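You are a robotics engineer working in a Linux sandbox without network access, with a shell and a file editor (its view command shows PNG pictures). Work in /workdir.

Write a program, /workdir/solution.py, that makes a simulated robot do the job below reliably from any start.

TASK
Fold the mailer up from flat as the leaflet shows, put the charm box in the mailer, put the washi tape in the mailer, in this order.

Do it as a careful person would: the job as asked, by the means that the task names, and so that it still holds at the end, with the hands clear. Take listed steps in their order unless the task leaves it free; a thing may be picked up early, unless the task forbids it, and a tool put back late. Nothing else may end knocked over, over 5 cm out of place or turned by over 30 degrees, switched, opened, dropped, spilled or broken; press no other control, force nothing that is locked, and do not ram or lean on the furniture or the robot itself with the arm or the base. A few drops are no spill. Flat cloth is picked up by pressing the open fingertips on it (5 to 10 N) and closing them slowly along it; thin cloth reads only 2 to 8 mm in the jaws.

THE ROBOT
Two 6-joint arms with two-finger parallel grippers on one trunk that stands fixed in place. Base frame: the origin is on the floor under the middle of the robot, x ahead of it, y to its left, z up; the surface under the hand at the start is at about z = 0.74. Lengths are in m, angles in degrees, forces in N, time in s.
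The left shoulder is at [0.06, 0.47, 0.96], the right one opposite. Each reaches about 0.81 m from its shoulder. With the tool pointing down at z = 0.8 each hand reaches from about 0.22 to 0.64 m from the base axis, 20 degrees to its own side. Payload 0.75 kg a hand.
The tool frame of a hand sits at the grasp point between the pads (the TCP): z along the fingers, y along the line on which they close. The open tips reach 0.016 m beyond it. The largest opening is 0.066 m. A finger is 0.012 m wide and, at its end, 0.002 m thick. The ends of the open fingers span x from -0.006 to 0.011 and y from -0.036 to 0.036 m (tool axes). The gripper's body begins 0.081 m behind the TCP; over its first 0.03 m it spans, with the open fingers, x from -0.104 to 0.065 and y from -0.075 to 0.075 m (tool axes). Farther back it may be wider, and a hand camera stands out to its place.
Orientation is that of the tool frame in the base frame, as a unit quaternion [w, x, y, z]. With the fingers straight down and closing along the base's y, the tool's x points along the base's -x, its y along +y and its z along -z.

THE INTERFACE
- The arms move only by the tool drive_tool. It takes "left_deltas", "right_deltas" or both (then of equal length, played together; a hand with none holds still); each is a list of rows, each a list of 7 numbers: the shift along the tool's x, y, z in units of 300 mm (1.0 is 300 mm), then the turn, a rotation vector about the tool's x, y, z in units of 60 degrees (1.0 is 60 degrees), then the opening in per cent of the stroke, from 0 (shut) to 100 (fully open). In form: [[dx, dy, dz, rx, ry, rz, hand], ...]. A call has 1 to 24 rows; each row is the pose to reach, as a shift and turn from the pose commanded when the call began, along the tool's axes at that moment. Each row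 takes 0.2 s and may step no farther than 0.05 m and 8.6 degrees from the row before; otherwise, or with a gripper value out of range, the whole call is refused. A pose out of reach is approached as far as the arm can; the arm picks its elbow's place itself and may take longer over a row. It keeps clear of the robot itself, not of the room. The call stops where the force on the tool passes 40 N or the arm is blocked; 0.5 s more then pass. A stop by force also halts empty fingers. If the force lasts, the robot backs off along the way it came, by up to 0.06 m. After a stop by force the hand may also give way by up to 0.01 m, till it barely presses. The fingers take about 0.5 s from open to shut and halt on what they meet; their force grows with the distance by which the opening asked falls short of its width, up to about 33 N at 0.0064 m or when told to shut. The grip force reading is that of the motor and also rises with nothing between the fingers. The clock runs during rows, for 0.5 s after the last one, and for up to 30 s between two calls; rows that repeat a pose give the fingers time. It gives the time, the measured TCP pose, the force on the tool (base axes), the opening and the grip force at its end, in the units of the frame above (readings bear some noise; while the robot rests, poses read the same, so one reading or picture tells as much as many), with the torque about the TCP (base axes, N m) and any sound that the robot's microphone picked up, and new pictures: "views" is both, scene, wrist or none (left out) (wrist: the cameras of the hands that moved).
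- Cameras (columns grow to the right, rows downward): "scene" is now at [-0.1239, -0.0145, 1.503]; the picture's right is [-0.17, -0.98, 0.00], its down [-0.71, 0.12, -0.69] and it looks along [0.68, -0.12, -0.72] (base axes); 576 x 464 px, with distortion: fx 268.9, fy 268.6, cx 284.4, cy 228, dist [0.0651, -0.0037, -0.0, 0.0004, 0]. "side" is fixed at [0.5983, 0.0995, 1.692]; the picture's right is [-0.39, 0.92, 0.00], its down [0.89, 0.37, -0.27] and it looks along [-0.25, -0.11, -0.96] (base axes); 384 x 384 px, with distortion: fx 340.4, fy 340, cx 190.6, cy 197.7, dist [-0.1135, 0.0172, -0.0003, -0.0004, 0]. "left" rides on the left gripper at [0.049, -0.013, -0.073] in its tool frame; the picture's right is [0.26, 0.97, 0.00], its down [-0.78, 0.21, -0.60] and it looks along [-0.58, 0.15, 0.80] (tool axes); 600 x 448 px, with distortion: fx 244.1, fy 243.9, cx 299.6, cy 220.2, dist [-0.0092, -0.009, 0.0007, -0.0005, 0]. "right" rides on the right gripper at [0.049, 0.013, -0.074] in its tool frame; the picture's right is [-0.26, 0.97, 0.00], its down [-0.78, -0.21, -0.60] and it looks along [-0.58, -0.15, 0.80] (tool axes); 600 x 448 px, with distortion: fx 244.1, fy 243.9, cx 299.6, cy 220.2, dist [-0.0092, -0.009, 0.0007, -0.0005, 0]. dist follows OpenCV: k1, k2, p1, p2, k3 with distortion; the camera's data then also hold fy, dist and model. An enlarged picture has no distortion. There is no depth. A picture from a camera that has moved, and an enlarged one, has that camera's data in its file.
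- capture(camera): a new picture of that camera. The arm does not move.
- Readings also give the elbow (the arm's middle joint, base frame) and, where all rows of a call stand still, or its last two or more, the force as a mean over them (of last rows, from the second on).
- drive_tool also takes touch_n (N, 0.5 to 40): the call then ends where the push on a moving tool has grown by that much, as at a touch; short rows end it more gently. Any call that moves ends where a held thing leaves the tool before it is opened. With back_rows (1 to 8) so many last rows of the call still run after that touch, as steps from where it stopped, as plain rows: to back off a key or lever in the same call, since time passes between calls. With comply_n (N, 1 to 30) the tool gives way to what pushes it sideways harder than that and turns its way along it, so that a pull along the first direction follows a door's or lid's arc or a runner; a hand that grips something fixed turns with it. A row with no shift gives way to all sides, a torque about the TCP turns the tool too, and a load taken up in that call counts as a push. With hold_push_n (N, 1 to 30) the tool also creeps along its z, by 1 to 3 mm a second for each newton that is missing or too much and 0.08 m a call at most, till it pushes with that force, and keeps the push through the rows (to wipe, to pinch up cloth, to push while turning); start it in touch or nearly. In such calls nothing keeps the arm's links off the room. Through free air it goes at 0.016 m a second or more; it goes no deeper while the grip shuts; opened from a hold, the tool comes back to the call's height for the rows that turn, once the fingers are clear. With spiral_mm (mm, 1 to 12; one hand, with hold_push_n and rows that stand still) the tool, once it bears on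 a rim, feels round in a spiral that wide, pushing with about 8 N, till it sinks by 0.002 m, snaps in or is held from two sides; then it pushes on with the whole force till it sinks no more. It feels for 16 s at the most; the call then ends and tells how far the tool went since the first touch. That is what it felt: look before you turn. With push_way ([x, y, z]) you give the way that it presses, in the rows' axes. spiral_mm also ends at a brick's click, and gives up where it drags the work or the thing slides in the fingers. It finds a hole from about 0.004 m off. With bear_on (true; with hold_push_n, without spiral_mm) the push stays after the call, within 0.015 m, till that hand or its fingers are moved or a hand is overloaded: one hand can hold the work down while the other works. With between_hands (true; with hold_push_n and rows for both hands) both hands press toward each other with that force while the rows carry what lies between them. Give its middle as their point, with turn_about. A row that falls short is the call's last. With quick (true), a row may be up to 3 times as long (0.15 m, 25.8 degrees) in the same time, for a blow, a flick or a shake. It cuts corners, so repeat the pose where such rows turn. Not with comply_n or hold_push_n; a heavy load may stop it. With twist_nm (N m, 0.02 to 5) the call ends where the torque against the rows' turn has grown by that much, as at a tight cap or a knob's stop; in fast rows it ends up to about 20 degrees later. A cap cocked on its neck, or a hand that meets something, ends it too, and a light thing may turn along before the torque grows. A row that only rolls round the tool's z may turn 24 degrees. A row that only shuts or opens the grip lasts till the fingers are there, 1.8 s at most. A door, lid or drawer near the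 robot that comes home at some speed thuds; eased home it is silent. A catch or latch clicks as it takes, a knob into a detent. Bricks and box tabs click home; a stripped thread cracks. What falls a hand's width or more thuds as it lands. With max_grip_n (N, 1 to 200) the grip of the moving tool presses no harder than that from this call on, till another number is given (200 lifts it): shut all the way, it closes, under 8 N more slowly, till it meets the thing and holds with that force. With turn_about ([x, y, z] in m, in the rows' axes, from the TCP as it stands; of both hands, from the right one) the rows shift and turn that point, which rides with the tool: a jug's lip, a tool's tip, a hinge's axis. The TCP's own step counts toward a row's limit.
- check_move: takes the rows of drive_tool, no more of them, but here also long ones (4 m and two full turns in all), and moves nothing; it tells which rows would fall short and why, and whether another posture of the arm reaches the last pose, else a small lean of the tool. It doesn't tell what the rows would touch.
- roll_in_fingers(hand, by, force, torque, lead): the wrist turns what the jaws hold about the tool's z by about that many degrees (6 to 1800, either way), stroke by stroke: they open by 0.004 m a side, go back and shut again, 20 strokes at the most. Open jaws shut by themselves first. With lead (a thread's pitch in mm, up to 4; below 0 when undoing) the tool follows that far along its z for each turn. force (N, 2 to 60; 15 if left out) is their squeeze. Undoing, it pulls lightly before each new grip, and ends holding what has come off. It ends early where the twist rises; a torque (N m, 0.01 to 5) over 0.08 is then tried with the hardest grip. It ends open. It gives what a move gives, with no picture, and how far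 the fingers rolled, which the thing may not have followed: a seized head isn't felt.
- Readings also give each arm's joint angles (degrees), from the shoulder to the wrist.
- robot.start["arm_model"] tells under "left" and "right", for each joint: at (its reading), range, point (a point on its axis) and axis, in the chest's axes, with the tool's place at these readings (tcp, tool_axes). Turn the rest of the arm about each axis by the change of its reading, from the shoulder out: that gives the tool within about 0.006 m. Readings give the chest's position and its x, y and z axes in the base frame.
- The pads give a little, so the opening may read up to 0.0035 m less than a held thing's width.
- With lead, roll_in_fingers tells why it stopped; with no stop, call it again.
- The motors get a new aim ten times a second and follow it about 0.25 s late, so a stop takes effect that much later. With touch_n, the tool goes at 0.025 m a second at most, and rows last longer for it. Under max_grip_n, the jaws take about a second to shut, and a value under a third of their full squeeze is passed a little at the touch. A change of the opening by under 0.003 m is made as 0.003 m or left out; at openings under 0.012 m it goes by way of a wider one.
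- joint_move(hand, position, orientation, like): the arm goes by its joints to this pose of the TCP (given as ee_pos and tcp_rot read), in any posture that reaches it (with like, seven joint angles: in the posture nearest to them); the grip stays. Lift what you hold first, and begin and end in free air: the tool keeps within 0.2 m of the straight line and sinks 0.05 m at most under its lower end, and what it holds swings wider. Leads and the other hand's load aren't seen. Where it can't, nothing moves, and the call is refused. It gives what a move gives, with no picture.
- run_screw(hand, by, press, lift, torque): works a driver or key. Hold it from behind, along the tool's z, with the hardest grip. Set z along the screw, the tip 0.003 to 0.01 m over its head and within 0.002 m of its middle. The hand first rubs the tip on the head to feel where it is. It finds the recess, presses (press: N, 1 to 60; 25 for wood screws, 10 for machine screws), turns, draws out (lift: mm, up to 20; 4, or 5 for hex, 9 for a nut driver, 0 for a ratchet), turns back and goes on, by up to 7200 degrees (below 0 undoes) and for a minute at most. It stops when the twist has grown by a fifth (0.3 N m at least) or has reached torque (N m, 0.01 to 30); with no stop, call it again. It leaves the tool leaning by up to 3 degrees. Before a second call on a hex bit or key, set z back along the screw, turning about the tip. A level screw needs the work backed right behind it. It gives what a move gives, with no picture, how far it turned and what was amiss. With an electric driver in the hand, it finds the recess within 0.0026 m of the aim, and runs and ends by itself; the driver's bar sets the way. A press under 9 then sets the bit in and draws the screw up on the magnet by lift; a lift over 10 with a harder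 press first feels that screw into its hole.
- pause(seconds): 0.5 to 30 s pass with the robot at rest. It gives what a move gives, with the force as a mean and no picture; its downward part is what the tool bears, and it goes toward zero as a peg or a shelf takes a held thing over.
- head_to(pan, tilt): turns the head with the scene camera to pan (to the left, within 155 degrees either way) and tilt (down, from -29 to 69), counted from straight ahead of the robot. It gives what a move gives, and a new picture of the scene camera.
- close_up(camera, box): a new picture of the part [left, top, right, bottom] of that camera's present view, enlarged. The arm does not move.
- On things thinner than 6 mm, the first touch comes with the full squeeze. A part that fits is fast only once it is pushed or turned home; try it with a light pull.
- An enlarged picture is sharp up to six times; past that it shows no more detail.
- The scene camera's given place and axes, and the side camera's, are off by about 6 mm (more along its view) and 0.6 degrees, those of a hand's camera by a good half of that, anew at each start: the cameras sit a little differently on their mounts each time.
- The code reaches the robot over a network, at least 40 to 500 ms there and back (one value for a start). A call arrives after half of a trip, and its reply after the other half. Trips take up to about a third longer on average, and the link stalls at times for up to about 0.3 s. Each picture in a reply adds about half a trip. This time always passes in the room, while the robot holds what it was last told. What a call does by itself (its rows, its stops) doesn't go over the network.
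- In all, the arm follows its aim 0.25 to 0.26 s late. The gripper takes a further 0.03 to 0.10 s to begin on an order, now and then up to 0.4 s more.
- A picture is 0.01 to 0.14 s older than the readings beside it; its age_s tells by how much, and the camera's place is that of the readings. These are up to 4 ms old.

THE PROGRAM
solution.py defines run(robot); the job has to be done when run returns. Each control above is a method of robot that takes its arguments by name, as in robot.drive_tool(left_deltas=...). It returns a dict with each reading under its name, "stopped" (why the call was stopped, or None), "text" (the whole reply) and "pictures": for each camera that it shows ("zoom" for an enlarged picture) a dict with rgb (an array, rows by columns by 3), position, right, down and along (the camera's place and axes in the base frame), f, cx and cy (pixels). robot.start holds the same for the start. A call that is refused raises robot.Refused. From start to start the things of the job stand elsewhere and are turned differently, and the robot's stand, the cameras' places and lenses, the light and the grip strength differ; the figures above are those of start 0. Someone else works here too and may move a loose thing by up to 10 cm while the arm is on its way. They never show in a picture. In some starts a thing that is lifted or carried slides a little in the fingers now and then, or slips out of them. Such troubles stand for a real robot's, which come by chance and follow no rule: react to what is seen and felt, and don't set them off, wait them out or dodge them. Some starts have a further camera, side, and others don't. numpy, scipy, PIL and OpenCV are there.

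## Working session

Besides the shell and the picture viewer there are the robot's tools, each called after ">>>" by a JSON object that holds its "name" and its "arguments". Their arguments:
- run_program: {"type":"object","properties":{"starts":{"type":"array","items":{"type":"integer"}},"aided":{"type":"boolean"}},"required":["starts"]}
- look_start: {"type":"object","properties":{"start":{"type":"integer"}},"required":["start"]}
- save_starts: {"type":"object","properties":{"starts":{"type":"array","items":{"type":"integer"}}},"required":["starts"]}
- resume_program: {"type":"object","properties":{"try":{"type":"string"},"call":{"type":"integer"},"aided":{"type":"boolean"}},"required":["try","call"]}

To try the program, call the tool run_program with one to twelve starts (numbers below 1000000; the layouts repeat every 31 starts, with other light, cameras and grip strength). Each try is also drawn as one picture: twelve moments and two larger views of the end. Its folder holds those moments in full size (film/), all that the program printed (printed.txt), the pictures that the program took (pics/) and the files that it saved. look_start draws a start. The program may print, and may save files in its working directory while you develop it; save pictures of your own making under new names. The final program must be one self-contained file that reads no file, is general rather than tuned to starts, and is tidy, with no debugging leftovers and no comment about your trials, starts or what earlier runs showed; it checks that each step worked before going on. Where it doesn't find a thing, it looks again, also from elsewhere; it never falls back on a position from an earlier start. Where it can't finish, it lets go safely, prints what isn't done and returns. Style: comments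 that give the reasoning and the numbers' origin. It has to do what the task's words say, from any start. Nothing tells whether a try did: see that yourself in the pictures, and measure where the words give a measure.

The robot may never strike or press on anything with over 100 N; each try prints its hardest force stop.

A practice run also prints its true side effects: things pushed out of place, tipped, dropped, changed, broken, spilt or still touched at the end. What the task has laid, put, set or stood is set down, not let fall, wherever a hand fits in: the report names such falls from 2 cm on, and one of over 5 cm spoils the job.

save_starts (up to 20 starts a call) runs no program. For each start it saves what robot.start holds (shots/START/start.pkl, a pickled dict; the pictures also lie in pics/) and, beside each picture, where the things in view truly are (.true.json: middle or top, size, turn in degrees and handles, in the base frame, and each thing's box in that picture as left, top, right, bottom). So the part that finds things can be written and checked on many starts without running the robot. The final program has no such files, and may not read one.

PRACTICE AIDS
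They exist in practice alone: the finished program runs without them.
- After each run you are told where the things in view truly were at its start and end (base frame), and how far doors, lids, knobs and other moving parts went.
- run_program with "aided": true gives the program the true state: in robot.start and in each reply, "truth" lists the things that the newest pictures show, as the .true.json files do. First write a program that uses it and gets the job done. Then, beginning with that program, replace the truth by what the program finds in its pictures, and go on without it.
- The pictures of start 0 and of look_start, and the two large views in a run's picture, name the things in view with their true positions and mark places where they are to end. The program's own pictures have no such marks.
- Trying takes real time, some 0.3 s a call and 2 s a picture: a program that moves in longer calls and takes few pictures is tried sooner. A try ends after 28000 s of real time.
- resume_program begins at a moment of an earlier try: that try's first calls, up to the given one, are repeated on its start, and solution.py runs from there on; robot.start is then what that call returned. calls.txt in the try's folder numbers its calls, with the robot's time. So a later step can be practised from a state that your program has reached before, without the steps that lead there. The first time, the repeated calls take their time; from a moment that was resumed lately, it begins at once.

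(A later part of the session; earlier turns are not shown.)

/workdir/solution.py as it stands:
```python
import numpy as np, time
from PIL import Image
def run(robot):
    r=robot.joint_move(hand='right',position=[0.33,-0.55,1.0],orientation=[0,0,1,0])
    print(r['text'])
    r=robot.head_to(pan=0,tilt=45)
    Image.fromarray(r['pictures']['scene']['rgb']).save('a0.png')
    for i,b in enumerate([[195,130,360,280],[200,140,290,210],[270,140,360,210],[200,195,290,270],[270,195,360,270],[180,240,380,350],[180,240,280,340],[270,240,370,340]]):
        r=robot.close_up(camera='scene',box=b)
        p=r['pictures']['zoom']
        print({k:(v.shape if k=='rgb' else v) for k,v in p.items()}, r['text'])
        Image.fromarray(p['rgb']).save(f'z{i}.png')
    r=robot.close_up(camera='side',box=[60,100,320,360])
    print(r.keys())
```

>>> {"name": "run_program", "arguments": {"starts": [2], "aided": true}}

```text
start 2: the program ran to its end; ended at 10 s after 11 calls; force stops 0; side effects: none; picture: runs/002_start2/film.png
truly, at the start (base frame, m): mailer middle [0.482, -0.019, 0.741], turned -91.0 degrees; charm box middle [0.616, 0.357, 0.753], turned 58.0 degrees; mailer inside top [0.486, -0.019, 0.743], turned -91.0 degrees; washi tape middle [0.471, -0.331, 0.75], turned 118.0 degrees; mailer right front ear middle [0.382, -0.151, 0.741], turned to 0.0 degrees (shut 90.0, open 0.0); mailer right outer wall middle [0.479, -0.159, 0.741], turned to 0.0 degrees (shut 90.0, open 0.0); mailer right wall top middle [0.478, -0.193, 0.741], turned to 0.0 degrees (shut 90.0, open 0.0); mailer front wall middle [0.384, -0.016, 0.741], turned to 0.0 degrees (shut 90.0, open 0.0); mailer right inner wall middle [0.477, -0.228, 0.741], turned to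 0.0 degrees (shut 90.0, open 0.0); mailer right back ear middle [0.576, -0.156, 0.741], turned to 0.0 degrees (shut 90.0, open 0.0); sequin pot middle [0.58, -0.33, 0.759], turned -90.0 degrees; mailer left front ear middle [0.389, 0.119, 0.741], turned to 0.0 degrees (shut 90.0, open 0.0); mailer back wall middle [0.581, -0.021, 0.741], turned to 0.0 degrees (shut 90.0, open 0.0)
truly, at the end (base frame, m): mailer middle [0.482, -0.019, 0.741], turned -91.0 degrees; charm box middle [0.616, 0.357, 0.753], turned 58.0 degrees; mailer inside top [0.486, -0.019, 0.743], turned -91.0 degrees; washi tape middle [0.471, -0.331, 0.75], turned 118.0 degrees; sequin pot middle [0.58, -0.33, 0.759], turned -90.0 degrees; mailer right inner wall middle [0.477, -0.228, 0.741], turned to 0.0 degrees (shut 90.0, open 0.0)
truly, parts that move: mailer right front ear turns from 90 (shut) to 0 (open) degrees: 0 at the start, 0 to 0 on the way, 0 at the end; mailer right outer wall turns from 90 (shut) to 0 (open) degrees: 0 at the start, 0 to 0 on the way, 0 at the end; mailer right wall top turns from 90 (shut) to 0 (open) degrees: 0 at the start, 0 to 0 on the way, 0 at the end; mailer front wall turns from 90 (shut) to 0 (open) degrees: 0 at the start, 0 to 0 on the way, 0 at the end; mailer right inner wall turns from 90 (shut) to 0 (open) degrees: 0 at the start, 0 to 0 on the way, 0 at the end; mailer right back ear turns from 90 (shut) to 0 (open) degrees: 0 at the start, 0 to 0 on the way, 0 at the end; mailer left front ear turns from 90 (shut) to 0 (open) degrees: 0 at the start, 0 to 0 on the way, 0 at the end; mailer back wall turns from 90 (shut) to 0 (open) degrees: 0 at the start, 0 to 0 on the way, 0 at the end
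.7068]), 'along': array([ 0.7068,  0.0008, -0.7075]), 'f': 876.3, 'cx': 308.9, 'cy': 300.4, 'age_s': 0.029, 'rgb': (461, 576, 3)} 3.08 times; it has an f, cx and cy of its own
{'position': array([-1.2150e-01,  1.0000e-04,  1.5049e+00]), 'right': array([ 0.0011, -1.    ,  0.    ]), 'down': array([-0.7075, -0.0008, -0.7068]), 'along': array([ 0.7068,  0.0008, -0.7075]), 'f': 1826.9, 'cx': 539.7, 'cy': 569.6, 'age_s': 0.024, 'rgb': (461, 576, 3)} 6.43 times; it has an f, cx and cy of its own
{'position': array([-1.2150e-01,  1.0000e-04,  1.5049e+00]), 'right': array([ 0.0011, -1.    ,  0.    ]), 'down': array([-0.7075, -0.0008, -0.7068]), 'along': array([ 0.7068,  0.0008, -0.7075]), 'f': 1826.9, 'cx': 92.2, 'cy': 569.6, 'age_s': 0.036, 'rgb': (461, 576, 3)} 6.43 times; it has an f, cx and cy of its own
{'position': array([-1.2150e-01,  1.0000e-04,  1.5049e+00]), 'right': array([ 0.0011, -1.    ,  0.    ]), 'down': array([-0.7075, -0.0008, -0.7068]), 'along': array([ 0.7068,  0.0008, -0.7075]), 'f': 1746.1, 'cx': 528.5, 'cy': 202.8, 'age_s': 0.047, 'rgb': (461, 576, 3)} 6.15 times; it has an f, cx and cy of its own
{'position': array([-1.2150e-01,  1.0000e-04,  1.5049e+00]), 'right': array([ 0.0011, -1.    ,  0.    ]), 'down': array([-0.7075, -0.0008, -0.7068]), 'along': array([ 0.7068,  0.0008, -0.7075]), 'f': 1746.1, 'cx': 100.9, 'cy': 202.8, 'age_s': 0.029, 'rgb': (461, 576, 3)} 6.15 times; it has an f, cx and cy of its own
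{'position': array([-1.2150e-01,  1.0000e-04,  1.5049e+00]), 'right': array([ 0.0011, -1.    ,  0.    ]), 'down': array([-0.7075, -0.0008, -0.7068]), 'along': array([ 0.7068,  0.0008, -0.7075]), 'f': 824.7, 'cx': 300.5, 'cy': 37.7, 'age_s': 0.018, 'rgb': (461, 576, 3)} 2.90 times; it has an f, cx and cy of its own
{'position': array([-1.2150e-01,  1.0000e-04,  1.5049e+00]), 'right': array([ 0.0011, -1.    ,  0.    ]), 'down': array([-0.7075, -0.0008, -0.7068]), 'along': array([ 0.7068,  0.0008, -0.7075]), 'f': 1320.0, 'cx': 538.5, 'cy': -55.4, 'age_s': 0.016, 'rgb': (461, 576, 3)} 4.65 times; it has an f, cx and cy of its own
{'position': array([-1.2150e-01,  1.0000e-04,  1.5049e+00]), 'right': array([ 0.0011, -1.    ,  0.    ]), 'down': array([-0.7075, -0.0008, -0.7068]), 'along': array([ 0.7068,  0.0008, -0.7075]), 'f': 1321.1, 'cx': 123.5, 'cy': -55.8, 'age_s': 0.018, 'rgb': (461, 576, 3)} 4.65 times; it has an f, cx and cy of its own
dict_keys(['stopped', 'text', '1.42 times; it has an f, cx and cy of its own', 'truth', 'pictures'])
```

```bash
cd /workdir; ls -R runs/002_start2 | head -80; cat runs/002_start2/calls.txt; cd runs/002_start2; python3 -c "
from PIL import Image
W=Image.new('RGB',(576*2,461*2))
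for k,i in enumerate([1,2,3,4]):
    W.paste(Image.open(f'z{i}.png'),((k%2)*576,(k//2)*461))
W.save('/workdir/pics/m2.png')
W=Image.new('RGB',(576*2,461*2))
for k,i in enumerate([0,5,6,7]):
    W.paste(Image.open(f'z{i}.png'),((k%2)*576,(k//2)*461))
W.save('/workdir/pics/m3.png')
"
```

```text
runs/002_start2:
a0.png
calls.txt
film
film.png
pics
printed.txt
solution.py
z0.png
z1.png
z2.png
z3.png
z4.png
z5.png
z6.png
z7.png

runs/002_start2/film:
00_0s.png
01_0s.png
02_4s.png
03_4s.png
04_4s.png
05_4s.png
06_9s.png
07_9s.png
08_9s.png
09_9s.png
10_10s.png
11_10s.png

runs/002_start2/pics:
000_left.json
000_left.png
000_right.json
000_right.png
000_scene.json
000_scene.png
000_side.json
000_side.png
002_scene.json
002_scene.png
003_zoom.json
003_zoom.png
004_zoom.json
004_zoom.png
005_zoom.json
005_zoom.png
006_zoom.json
006_zoom.png
007_zoom.json
007_zoom.png
008_zoom.json
008_zoom.png
009_zoom.json
009_zoom.png
010_zoom.json
010_zoom.png
012_zoom.json
012_zoom.png
1 2.2 s joint_move
2 3.7 s head_to
3 4.4 s close_up
4 5.2 s close_up
5 5.8 s close_up
6 6.5 s close_up
7 7.3 s close_up
8 8.0 s close_up
9 8.7 s close_up
10 9.4 s close_up
11 10.1 s close_up
```

View /workdir/pics/m2.png

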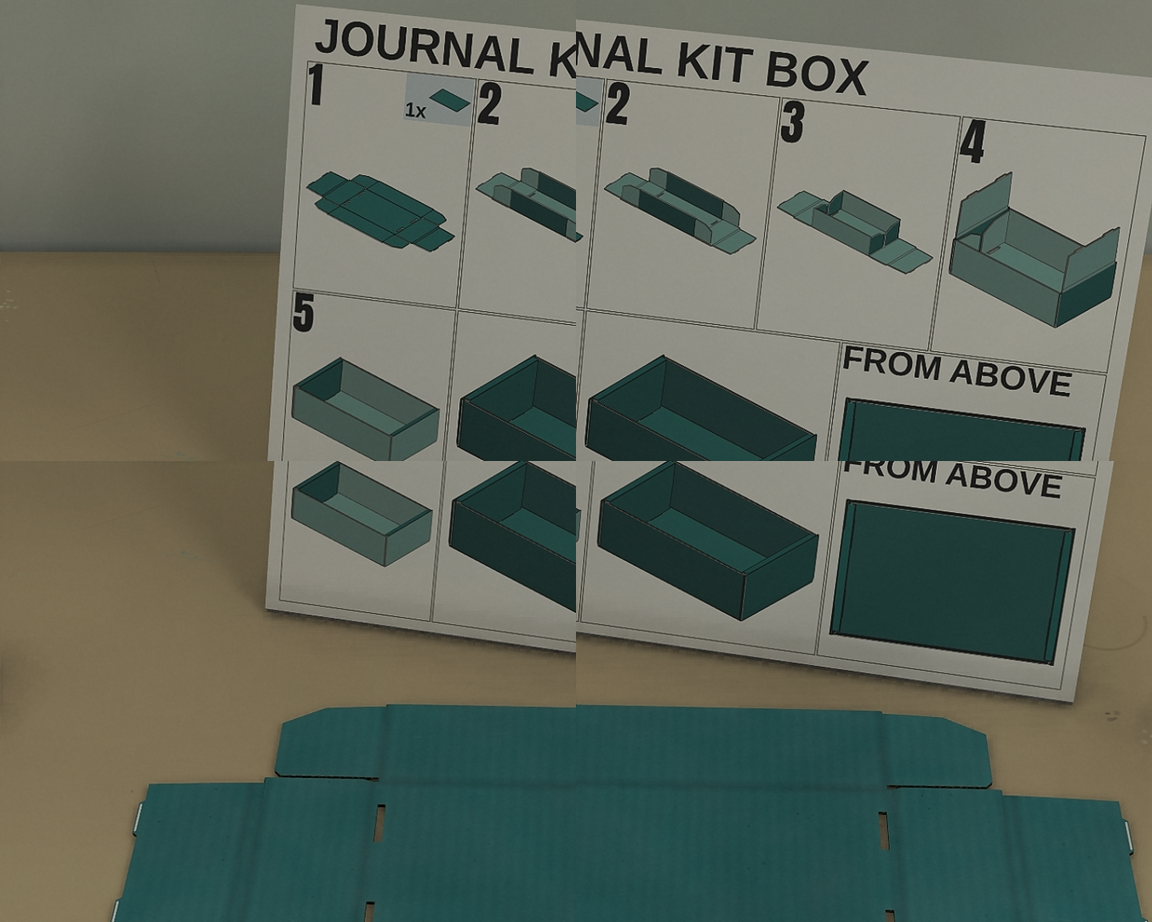

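View /workdir/pics/m3.png

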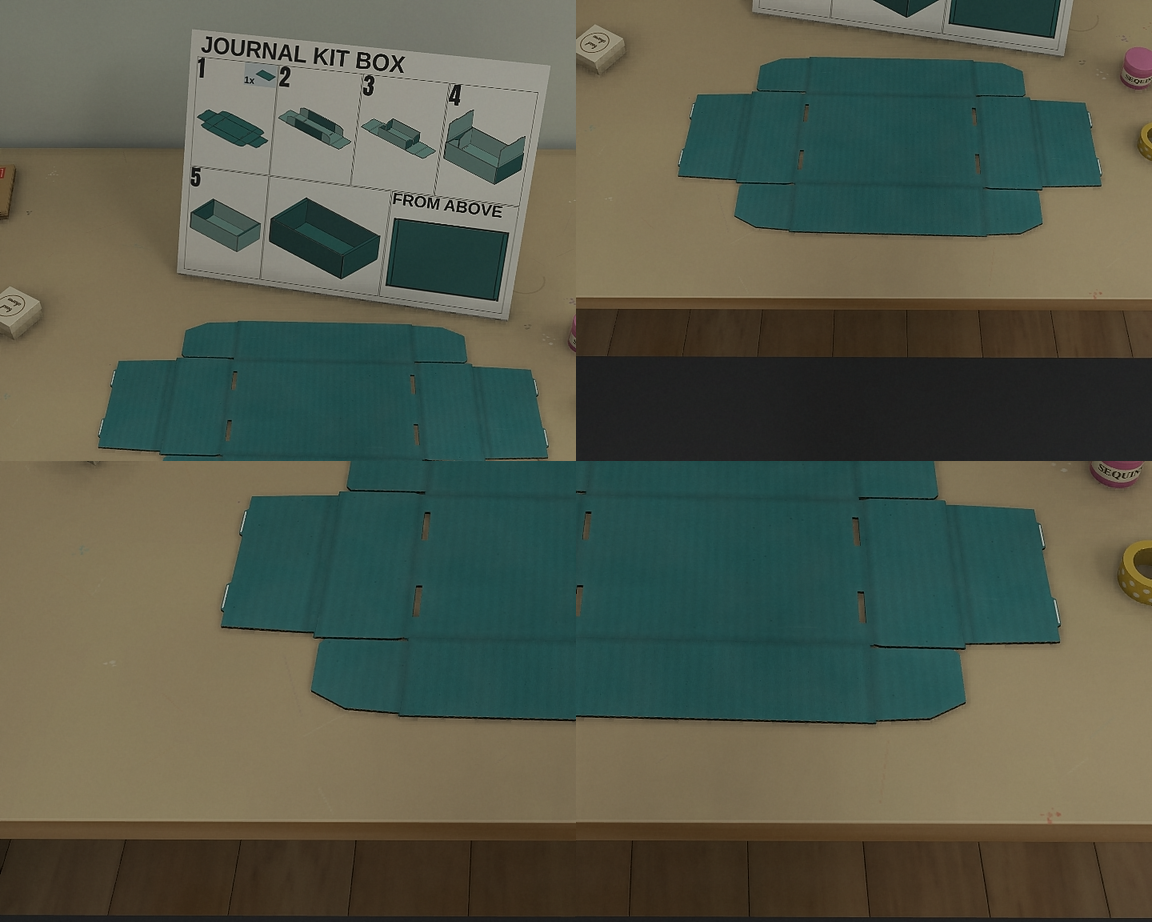

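```bash
mkdir -p /workdir/dev; cd /workdir/dev; cat > lib0.py <<'E'
import numpy as np, time, pickle, cv2
from scipy.spatial.transform import Rotation as Rot
np.set_printoptions(precision=4,suppress=True,linewidth=200)
def q2R(q): return Rot.from_quat([q[1],q[2],q[3],q[0]]).as_matrix()
def R2q(R):
    x,y,z,w=Rot.from_matrix(R).as_quat(); return [float(w),float(x),float(y),float(z)]
def rv(R): return Rot.from_matrix(R).as_rotvec()
def ex(v): return Rot.from_rotvec(v).as_matrix()
def unit(v):
    v=np.asarray(v,float); return v/np.linalg.norm(v)
def frame(z,y):
    z=unit(z); y=np.asarray(y,float); y=unit(y-z*(y@z)); return np.column_stack([np.cross(y,z),y,z])
DOWN=frame([0,0,-1],[0,1,0])
LOG=[]
class Rig:
    def __init__(s,robot):
        s.robot=robot; s.last=robot.start
        s.cmd={h:s.meas(h) for h in('left','right')}
        s.grip={h:float(np.clip(robot.start[h+'_finger_gap']/0.066*100,0,100)) for h in('left','right')}
        s.n=0
    def meas(s,h): return np.array(s.last[h+'_ee_pos'],float),q2R(s.last[h+'_tcp_rot'])
    def note(s,r,tag=''):
        s.n+=1
        if 'left_ee_pos' in r or 'right_ee_pos' in r: s.last={**s.last,**r}
        LOG.append((tag,{h:s.cmd[h] for h in s.cmd},r))
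        return r
    def move(s,views='none',tag='',step=0.03,ang=7.0,hold=0,**kw):
        """left/right = list of (p,R,grip) waypoints"""
        paths={h:kw.pop(h) for h in('left','right') if h in kw}
        nw=len(next(iter(paths.values())))
        rows={h:[] for h in paths}; prev={h:(*s.cmd[h],s.grip[h]) for h in paths}
        for i in range(nw):
            n=1; cur={}
            for h in paths:
                p,R,g=paths[h][i]
                cur[h]=(prev[h][0] if p is None else np.array(p,float),prev[h][1] if R is None else R,prev[h][2] if g is None else g)
                n=max(n,np.linalg.norm(cur[h][0]-prev[h][0])/step,np.degrees(np.linalg.norm(rv(prev[h][1].T@cur[h][1])))/ang)
            n=int(np.ceil(n-1e-9))
            for h in paths:
                (p0,R0,g0),(p1,R1,g1)=prev[h],cur[h]; w=rv(R0.T@R1)
                for k in range(1,n+1): rows[h].append((p0+(p1-p0)*k/n,R0@ex(w*k/n),g1))
            prev=cur
        for h in paths: rows[h]+= [rows[h][-1]]*hold
        N=len(next(iter(rows.values())))
        for a in range(0,N,24):
            args={}
            for h in paths:
                p0,R0=s.cmd[h]
                args[h+'_deltas']=[[*map(float,R0.T@(p-p0)/0.3),*map(float,np.degrees(rv(R0.T@R))/60),float(g)] for p,R,g in rows[h][a:a+24]]
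            r=s.robot.drive_tool(views=views if a+24>=N else 'none',**args,**kw)
            for h in paths:
                p,R,g=rows[h][a:a+24][-1]; s.cmd[h]=(p,R); s.grip[h]=g
            s.note(r,tag)
            if r['stopped']:
                for h in paths: s.cmd[h]=s.meas(h)
                break
        for h in paths:
            p,R=s.meas(h)
            print(f"#{s.n} {tag} {h} t={r.get('t')} p={p} err(mm)={np.round((p-rows[h][-1][0])*1000,1)} rot={np.round(np.degrees(rv(R@rows[h][-1][1].T)),1)} F={r.get(h+'_force')} gap={r.get(h+'_finger_gap')} stop={r['stopped']}", r.get('sound',''))
        return r
def dump():
    pickle.dump(LOG,open('log.pkl','wb'))
E
cat > e1.py <<'E'
def run(robot):
    g=Rig(robot)
    print(robot.check_move(left_deltas=[[0,0,0.3,0,0,0,100],[-3,0,0.3,0,0,0,100]])['text'])
    g.note(robot.head_to(pan=0,tilt=50))
    g.move(right=[([0.35,-0.42,0.98],DOWN,100)],left=[([0.4,0.3,0.98],DOWN,100)],tag='aside')
    r=g.move(left=[([0.45,0.05,0.9],DOWN,100)],views='both',tag='look'); print(r['text'])
    g.note(robot.close_up(camera='scene',box=[180,130,380,310]),'zoom')
    g.note(robot.close_up(camera='side',box=[80,80,330,330]),'zoom')
    r=g.move(left=[([0.45,0.05,0.85],DOWN,0)],views='wrist',tag='look',hold=2)
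    for z,y in (([0,-.5,-1],[0,1,0]),([0,-1,-1],[1,0,0]),([.5,0,-1],[0,1,0]),([-.5,0,-1],[0,1,0]),([0,0,-1],[1,0,0]),([0,0,-1],[0,1,0])):
        r=g.move(left=[([0.45,0.05,0.85],frame(z,y),0)],views='wrist',tag='look')
        print(r['left_joint angles'])
        g.note(robot.close_up(camera='scene',box=[180,130,380,310]),'zoom')
    r=g.move(left=[([0.48,0.02,0.79],DOWN,0)],views='wrist',tag='look')
    r=g.move(left=[([0.48,0.02,0.74],DOWN,0)],views='wrist',tag='touch',touch_n=3,step=0.005); print(r['text'])
    r=g.move(left=[(None,None,0)],tag='zero',hold=2); print(r['text'])
    for i in range(5):
        r=g.move(left=[(g.cmd['left'][0]+[0,0,-0.003],None,0)],tag='press',hold=2)
    for i in range(8):
        r=g.move(left=[(g.cmd['left'][0]+[0,0,0.003],None,0)],tag='release',hold=2)
    dump()
E
cat > /workdir/dev/mk.sh <<'E'
#!/bin/bash
cd /workdir/dev; cat "$@" > /workdir/solution.py; python3 -m py_compile /workdir/solution.py
E
chmod +x mk.sh; ./mk.sh lib0.py e1.py
```

```text
(no output)
```

>>> {"name": "run_program", "arguments": {"starts": [2], "aided": true}}

```text
start 2: the program ran to its end; ended at 61 s after 35 calls; force stops 0; side effects: none; picture: runs/003_start2/film.png
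truly, at the start (base frame, m): mailer middle [0.482, -0.019, 0.741], turned -91.0 degrees; charm box middle [0.616, 0.357, 0.753], turned 58.0 degrees; mailer inside top [0.486, -0.019, 0.743], turned -91.0 degrees; washi tape middle [0.471, -0.331, 0.75], turned 118.0 degrees; mailer right front ear middle [0.382, -0.151, 0.741], turned to 0.0 degrees (shut 90.0, open 0.0); mailer right outer wall middle [0.479, -0.159, 0.741], turned to 0.0 degrees (shut 90.0, open 0.0); mailer right wall top middle [0.478, -0.193, 0.741], turned to 0.0 degrees (shut 90.0, open 0.0); mailer front wall middle [0.384, -0.016, 0.741], turned to 0.0 degrees (shut 90.0, open 0.0); mailer right inner wall middle [0.477, -0.228, 0.741], turned to 0.0 degrees (shut 90.0, open 0.0); mailer right back ear middle [0.576, -0.156, 0.741], turned to 0.0 degrees (shut 90.0, open 0.0); sequin pot middle [0.58, -0.33, 0.759], turned -90.0 degrees; mailer left front ear middle [0.389, 0.119, 0.741], turned to 0.0 degrees (shut 90.0, open 0.0); mailer back wall middle [0.581, -0.021, 0.741], turned to 0.0 degrees (shut 90.0, open 0.0)
truly, at the end (base frame, m): mailer middle [0.485, -0.019, 0.741], turned -92.0 degrees; charm box middle [0.616, 0.357, 0.753], turned 58.0 degrees; mailer inside top [0.489, -0.02, 0.743], turned -92.0 degrees; washi tape middle [0.471, -0.331, 0.75], turned 118.0 degrees; mailer back wall middle [0.583, -0.022, 0.742], turned to 0.0 degrees (shut 90.0, open 0.0); mailer left outer wall middle [0.488, 0.121, 0.742], turned to 0.0 degrees (shut 90.0, open 0.0); mailer front wall middle [0.386, -0.017, 0.742], turned to 0.0 degrees (shut 90.0, open 0.0); mailer left back ear middle [0.585, 0.113, 0.742], turned to 0.0 degrees (shut 90.0, open 0.0); mailer left wall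 top middle [0.489, 0.155, 0.742], turned to -0.0 degrees (shut 90.0, open 0.0); mailer left front ear middle [0.391, 0.118, 0.742], turned to 0.0 degrees (shut 90.0, open 0.0); mailer left inner wall middle [0.49, 0.19, 0.742], turned to -0.0 degrees (shut 90.0, open 0.0); mailer right outer wall middle [0.481, -0.159, 0.742], turned to 0.0 degrees (shut 90.0, open 0.0); mailer right back ear middle [0.578, -0.157, 0.742], turned to 0.0 degrees (shut 90.0, open 0.0); mailer right front ear middle [0.384, -0.152, 0.742], turned to -0.0 degrees (shut 90.0, open 0.0); mailer right wall top middle [0.48, -0.194, 0.742], turned to -0.0 degrees (shut 90.0, open 0.0); mailer right inner wall middle [0.479, -0.229, 0.742], turned to -0.0 degrees (shut 90.0, open 0.0)
truly, parts that move: mailer right front ear turns from 90 (shut) to 0 (open) degrees: 0 at the start, 0 to 0 on the way, -0 at the end; mailer right outer wall turns from 90 (shut) to 0 (open) degrees: 0 at the start, 0 to 0 on the way, 0 at the end; mailer right wall top turns from 90 (shut) to 0 (open) degrees: 0 at the start, 0 to 0 on the way, -0 at the end; mailer front wall turns from 90 (shut) to 0 (open) degrees: 0 at the start, 0 to 0 on the way, 0 at the end; mailer right inner wall turns from 90 (shut) to 0 (open) degrees: 0 at the start, 0 to 0 on the way, -0 at the end; mailer right back ear turns from 90 (shut) to 0 (open) degrees: 0 at the start, 0 to 0 on the way, 0 at the end; mailer left front ear turns from 90 (shut) to 0 (open) degrees: 0 at the start, 0 to 0 on the way, 0 at the end; mailer back wall turns from 90 (shut) to 0 (open) degrees: 0 at the start, 0 to 0 on the way, 0 at the end
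4, 0.991, 0.016]
left_force: [4.4, -4.9, -0.3]
left_mean force: [4.57, -5.35, 0.17]
left_torque: [0.02, 0.03, 0.02]
left_finger_gap: 0.0
left_gripper_force: 23.0
left_joint angles: [49.1, 68.9, 0.0, 32.7, -13.2, 70.4, 52.3]
left_elbow: [0.257, 0.242, 1.012]
right_ee_pos: [0.3475, -0.4176, 0.9767]
right_tcp_rot: [-0.003, 0.001, 1.0, 0.006]
right_force: [2.0, 0.3, -0.5]
right_mean force: [2.06, 0.37, 0.71]
right_torque: [-0.04, 0.09, -0.04]
right_finger_gap: 0.0661
right_gripper_force: 0.0
right_joint angles: [9.8, -10.0, 0.0, 117.3, 0.8, 73.0, 9.7]
right_elbow: [0.0671, -0.4689, 1.266]
left joints allow a turn about the tool's z of: [220.0, -120.0]
chest position: [0.0001, 0.0001, 0.96]
chest axes: [[1.0, 0.0, 0.0], [0.0, 1.0, 0.0], [0.0, 0.0, 1.0]]
head pan, tilt: [-0.1, 50.0]
#22 press left t=42.4 p=[0.5013 0.0263 0.7596] err(mm)=[0. 0. 3.] rot=[-0.1  0.  -0.1] F=[1.3, -1.8, 0.4] gap=0.0 stop=None 
#23 press left t=43.9 p=[0.5019 0.0252 0.7596] err(mm)=[ 0.6 -1.1  6. ] rot=[-0.3 -0.2 -0.2] F=[-1.5, 2.4, 2.5] gap=0.0 stop=None 
#24 press left t=45.5 p=[0.5026 0.0244 0.7591] err(mm)=[ 1.3 -1.9  8.5] rot=[-0.7 -0.6 -0.2] F=[2.9, -3.5, 3.2] gap=0.0 stop=None 
#25 press left t=47.0 p=[0.5028 0.0243 0.759 ] err(mm)=[ 1.5 -2.  11.4] rot=[-0.7 -0.7 -0.2] F=[-2.7, 3.7, 5.9] gap=0.0 stop=None 
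#26 press left t=48.5 p=[0.5039 0.0232 0.7593] err(mm)=[ 2.6 -3.1 14.7] rot=[-0.9 -0.9 -0.4] F=[-0.7, 0.3, 7.0] gap=0.0 stop=None 
#27 release left t=50.0 p=[0.5039 0.0231 0.7592] err(mm)=[ 2.6 -3.2 11.6] rot=[-0.9 -0.9 -0.4] F=[-1.2, 1.1, 6.3] gap=0.0 stop=None 
#28 release left t=51.6 p=[0.5038 0.0233 0.7592] err(mm)=[ 2.5 -3.   8.6] rot=[-0.9 -1.  -0.4] F=[6.6, -8.0, 5.6] gap=0.0 stop=None 
#29 release left t=53.0 p=[0.5035 0.0235 0.7593] err(mm)=[ 2.2 -2.8  5.7] rot=[-0.8 -0.9 -0.5] F=[2.7, -3.0, 2.7] gap=0.0 stop=None 
#30 release left t=54.5 p=[0.5023 0.0247 0.7593] err(mm)=[ 1.  -1.6  2.7] rot=[-0.3 -0.6 -0.2] F=[4.2, -5.5, 0.8] gap=0.0 stop=None 
#31 release left t=56.0 p=[0.5021 0.0249 0.7592] err(mm)=[ 0.8 -1.4 -0.4] rot=[-0.3 -0.5 -0.2] F=[8.8, -9.5, 1.1] gap=0.0 stop=None 
#32 release left t=57.5 p=[0.5009 0.0257 0.7594] err(mm)=[-0.4 -0.6 -3.2] rot=[-0.1 -0.2 -0.1] F=[6.9, -8.0, 0.1] gap=0.0 stop=None 
#33 release left t=59.0 p=[0.5005 0.0265 0.7595] err(mm)=[-0.8  0.2 -6.1] rot=[-0.  -0.1 -0. ] F=[5.9, -7.5, -2.3] gap=0.0 stop=None 
#34 release left t=60.5 p=[0.499  0.028  0.7593] err(mm)=[-2.3  1.7 -9.3] rot=[0.5 0.5 0.1] F=[4.2, -3.2, -2.2] gap=0.0 stop=None
```

```bash
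cd /workdir/runs; d=$(ls -d * | tail -1); echo $d; cat $d/printed.txt; ls $d/pics
```

```text
003_start2
left hand would fall short: row 2 (row 2: the arm is stretched; short by 0.635 m and 0.0 degrees; no clear posture reaches the last pose from here)
#2 aside left t=5.6 p=[0.3972 0.3031 0.9741] err(mm)=[-2.8  3.1 -5.9] rot=[ 1.1  0.3 -0.2] F=[-4.8, 3.3, -1.4] gap=0.0661 stop=None 
#2 aside right t=5.6 p=[ 0.3494 -0.4167  0.9777] err(mm)=[-0.6  3.3 -2.3] rot=[0.3 0.3 0. ] F=[4.2, 0.6, 0.5] gap=0.0661 stop=None 
#3 look left t=8.3 p=[0.45   0.0558 0.8899] err(mm)=[  0.    5.8 -10.1] rot=[ 2.1  0.2 -0.5] F=[-7.9, 9.4, -1.8] gap=0.0661 stop=None 
t: 8.3
left_ee_pos: [0.45, 0.0558, 0.8899]
left_tcp_rot: [-0.002, 0.004, 1.0, 0.018]
left_force: [-7.9, 9.4, -1.8]
left_torque: [0.0, 0.02, -0.04]
left_finger_gap: 0.0661
left_gripper_force: 0.1
left_joint angles: [47.1, 52.7, 0.0, 38.2, -1.2, 90.7, 46.7]
left_elbow: [0.247, 0.2689, 1.0938]
right_ee_pos: [0.3486, -0.4166, 0.977]
right_tcp_rot: [-0.003, 0.0, 1.0, 0.005]
right_force: [4.6, 1.1, 0.2]
right_torque: [-0.08, 0.06, -0.06]
right_finger_gap: 0.0661
right_gripper_force: 0.1
right_joint angles: [10.0, -9.7, 0.0, 116.9, 0.7, 73.1, 9.8]
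right_elbow: [0.0679, -0.4689, 1.266]
left joints allow a turn about the tool's z of: [220.0, -120.0]
chest position: [0.0001, 0.0001, 0.96]
chest axes: [[1.0, 0.0, 0.0], [0.0, 1.0, 0.0], [0.0, 0.0, 1.0]]
head pan, tilt: [-0.1, 50.0]
#6 look left t=11.6 p=[0.4509 0.0547 0.8446] err(mm)=[ 0.9  4.7 -5.4] rot=[ 1.3 -0.3 -0.2] F=[2.2, -1.0, 1.9] gap=0.0 stop=None 
#7 look left t=13.4 p=[0.4482 0.0553 0.8271] err(mm)=[ -1.8   5.3 -22.9] rot=[ 2.7  0.7 -0.2] F=[6.0, -6.6, -2.3] gap=0.0 stop=None 
[40.5, 42.0, 0.0, 74.4, 24.2, 50.8, 27.0]
#9 look left t=18.0 p=[0.4482 0.0541 0.8382] err(mm)=[ -1.8   4.1 -11.8] rot=[ 1.8 -0.1 -0.1] F=[1.2, -0.8, -0.2] gap=0.0 stop=None 
[35.7, 38.6, 0.0, 86.8, 56.7, 41.6, -94.3]
#11 look left t=22.4 p=[0.4507 0.0607 0.8383] err(mm)=[  0.7  10.7 -11.7] rot=[ 1.9  0.1 -0.2] F=[-5.6, 6.9, 0.3] gap=0.0 stop=None 
[54.0, 41.3, 0.0, 74.1, -28.1, 53.2, 68.1]
#13 look left t=25.5 p=[0.4474 0.057  0.8301] err(mm)=[ -2.6   7.  -19.9] rot=[  2.5 -14.4  -0.2] F=[1.1, -1.9, -1.2] gap=0.0 stop=None 
[44.5, 70.5, 0.0, 15.4, 6.9, 104.5, 45.9]
#15 look left t=30.0 p=[0.4519 0.061  0.8263] err(mm)=[  1.9  11.  -23.7] rot=[  2.5 -14.2   0.6] F=[6.6, -7.6, -2.3] gap=0.0 stop=None 
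[50.6, 46.6, 0.0, 63.5, -14.1, 63.5, -33.2]
#17 look left t=34.2 p=[0.45   0.0617 0.8279] err(mm)=[  0.   11.7 -22.1] rot=[  2.9 -14.2  -0.5] F=[1.7, -2.1, -1.6] gap=0.0 stop=None 
[50.8, 46.2, 0.0, 63.9, -14.3, 63.6, 55.9]
#19 look left t=36.4 p=[0.491  0.0285 0.7866] err(mm)=[11.   8.5 -3.4] rot=[  2.  -14.9  -0.5] F=[-8.2, 8.5, 0.4] gap=0.0 stop=None 
#20 touch left t=39.3 p=[0.5013 0.0263 0.7596] err(mm)=[21.3  6.3 19.6] rot=[  2.  -14.9  -0.3] F=[5.4, -5.0, -0.3] gap=0.0 stop=stopped in row 9 (left hand): the force on the tool changed by as much as was asked; the commanded pose now lies on the row's line, as far along as the tool got 
t: 39.3
left_ee_pos: [0.5013, 0.0263, 0.7596]
left_tcp_rot: [0.13, 0.003, 0.991, 0.017]
left_force: [5.4, -5.0, -0.3]
left_torque: [0.03, 0.01, 0.05]
left_finger_gap: 0.0
left_gripper_force: 22.8
left_joint angles: [49.1, 68.9, 0.0, 32.6, -13.2, 70.4, 52.3]
left_elbow: [0.257, 0.242, 1.012]
right_ee_pos: [0.3476, -0.4176, 0.9768]
right_tcp_rot: [-0.003, 0.001, 1.0, 0.006]
right_force: [1.4, -0.1, 1.0]
right_torque: [-0.05, 0.05, 0.0]
right_finger_gap: 0.0661
right_gripper_force: 0.0
right_joint angles: [9.8, -9.9, 0.0, 117.3, 0.8, 73.0, 9.7]
right_elbow: [0.0671, -0.4689, 1.266]
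left joints allow a turn about the tool's z of: [220.0, -120.0]
chest position: [0.0001, 0.0001, 0.96]
chest axes: [[1.0, 0.0, 0.0], [0.0, 1.0, 0.0], [0.0, 0.0, 1.0]]
head pan, tilt: [-0.1, 50.0]
stopped in row 9 (left hand): the force on the tool changed by as much as was asked; the commanded pose now lies on the row's line, as far along as the tool got
#21 zero left t=40.9 p=[0.5012 0.0263 0.7596] err(mm)=[-0.1  0.   0. ] rot=[-0.1  0.  -0.1] F=[4.4, -4.9, -0.3] gap=0.0 stop=None 
t: 40.9
left_ee_pos: [0.5012, 0.0263, 0.7596]
left_tcp_rot: [0.13, 0.004, 0.991, 0.016]
left_force: [4.4, -4.9, -0.3]
left_mean force: [4.57, -5.35, 0.17]
left_torque: [0.02, 0.03, 0.02]
left_finger_gap: 0.0
left_gripper_force: 23.0
left_joint angles: [49.1, 68.9, 0.0, 32.7, -13.2, 70.4, 52.3]
left_elbow: [0.257, 0.242, 1.012]
right_ee_pos: [0.3475, -0.4176, 0.9767]
right_tcp_rot: [-0.003, 0.001, 1.0, 0.006]
right_force: [2.0, 0.3, -0.5]
right_mean force: [2.06, 0.37, 0.71]
right_torque: [-0.04, 0.09, -0.04]
right_finger_gap: 0.0661
right_gripper_force: 0.0
right_joint angles: [9.8, -10.0, 0.0, 117.3, 0.8, 73.0, 9.7]
right_elbow: [0.0671, -0.4689, 1.266]
left joints allow a turn about the tool's z of: [220.0, -120.0]
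chest position: [0.0001, 0.0001, 0.96]
chest axes: [[1.0, 0.0, 0.0], [0.0, 1.0, 0.0], [0.0, 0.0, 1.0]]
head pan, tilt: [-0.1, 50.0]
#22 press left t=42.4 p=[0.5013 0.0263 0.7596] err(mm)=[0. 0. 3.] rot=[-0.1  0.  -0.1] F=[1.3, -1.8, 0.4] gap=0.0 stop=None 
#23 press left t=43.9 p=[0.5019 0.0252 0.7596] err(mm)=[ 0.6 -1.1  6. ] rot=[-0.3 -0.2 -0.2] F=[-1.5, 2.4, 2.5] gap=0.0 stop=None 
#24 press left t=45.5 p=[0.5026 0.0244 0.7591] err(mm)=[ 1.3 -1.9  8.5] rot=[-0.7 -0.6 -0.2] F=[2.9, -3.5, 3.2] gap=0.0 stop=None 
#25 press left t=47.0 p=[0.5028 0.0243 0.759 ] err(mm)=[ 1.5 -2.  11.4] rot=[-0.7 -0.7 -0.2] F=[-2.7, 3.7, 5.9] gap=0.0 stop=None 
#26 press left t=48.5 p=[0.5039 0.0232 0.7593] err(mm)=[ 2.6 -3.1 14.7] rot=[-0.9 -0.9 -0.4] F=[-0.7, 0.3, 7.0] gap=0.0 stop=None 
#27 release left t=50.0 p=[0.5039 0.0231 0.7592] err(mm)=[ 2.6 -3.2 11.6] rot=[-0.9 -0.9 -0.4] F=[-1.2, 1.1, 6.3] gap=0.0 stop=None 
#28 release left t=51.6 p=[0.5038 0.0233 0.7592] err(mm)=[ 2.5 -3.   8.6] rot=[-0.9 -1.  -0.4] F=[6.6, -8.0, 5.6] gap=0.0 stop=None 
#29 release left t=53.0 p=[0.5035 0.0235 0.7593] err(mm)=[ 2.2 -2.8  5.7] rot=[-0.8 -0.9 -0.5] F=[2.7, -3.0, 2.7] gap=0.0 stop=None 
#30 release left t=54.5 p=[0.5023 0.0247 0.7593] err(mm)=[ 1.  -1.6  2.7] rot=[-0.3 -0.6 -0.2] F=[4.2, -5.5, 0.8] gap=0.0 stop=None 
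#31 release left t=56.0 p=[0.5021 0.0249 0.7592] err(mm)=[ 0.8 -1.4 -0.4] rot=[-0.3 -0.5 -0.2] F=[8.8, -9.5, 1.1] gap=0.0 stop=None 
#32 release left t=57.5 p=[0.5009 0.0257 0.7594] err(mm)=[-0.4 -0.6 -3.2] rot=[-0.1 -0.2 -0.1] F=[6.9, -8.0, 0.1] gap=0.0 stop=None 
#33 release left t=59.0 p=[0.5005 0.0265 0.7595] err(mm)=[-0.8  0.2 -6.1] rot=[-0.  -0.1 -0. ] F=[5.9, -7.5, -2.3] gap=0.0 stop=None 
#34 release left t=60.5 p=[0.499  0.028  0.7593] err(mm)=[-2.3  1.7 -9.3] rot=[0.5 0.5 0.1] F=[4.2, -3.2, -2.2] gap=0.0 stop=None 
000_left.json
000_left.png
000_right.json
000_right.png
000_scene.json
000_scene.png
000_side.json
000_side.png
002_scene.json
002_scene.png
004_left.json
004_left.png
004_scene.json
004_scene.png
005_zoom.json
005_zoom.png
006_zoom.json
006_zoom.png
007_left.json
007_left.png
008_left.json
008_left.png
010_zoom.json
010_zoom.png
011_left.json
011_left.png
012_zoom.json
012_zoom.png
014_left.json
014_left.png
015_zoom.json
015_zoom.png
016_left.json
016_left.png
018_zoom.json
018_zoom.png
019_left.json
019_left.png
020_zoom.json
020_zoom.png
022_left.json
022_left.png
023_zoom.json
023_zoom.png
024_left.json
024_left.png
026_left.json
026_left.png
```

```bash
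cd /workdir; cat > dev/mont.py <<'E'
import sys
from PIL import Image, ImageDraw
# usage: mont.py out cols scale files...
out,cols,sc=sys.argv[1],int(sys.argv[2]),float(sys.argv[3]); fs=sys.argv[4:]
ims=[Image.open(f).convert('RGB') for f in fs]
w=int(max(i.width for i in ims)*sc); h=int(max(i.height for i in ims)*sc)
W=Image.new('RGB',(w*cols,h*((len(ims)+cols-1)//cols)))
for k,(i,f) in enumerate(zip(ims,fs)):
    i=i.resize((int(i.width*sc),int(i.height*sc)),Image.LANCZOS)
    ImageDraw.Draw(i).text((3,3),f.split('/')[-1],fill=(255,255,0))
    W.paste(i,((k%cols)*w,(k//cols)*h))
W.save(out)
E
cd runs/003_start2/pics; python3 /workdir/dev/mont.py /workdir/pics/m1.png 3 1 004_left.png 005_zoom.png 006_zoom.png 007_left.png 011_left.png 012_zoom.png 015_zoom.png 026_left.png 020_zoom.png
```

```text
(no output)
```

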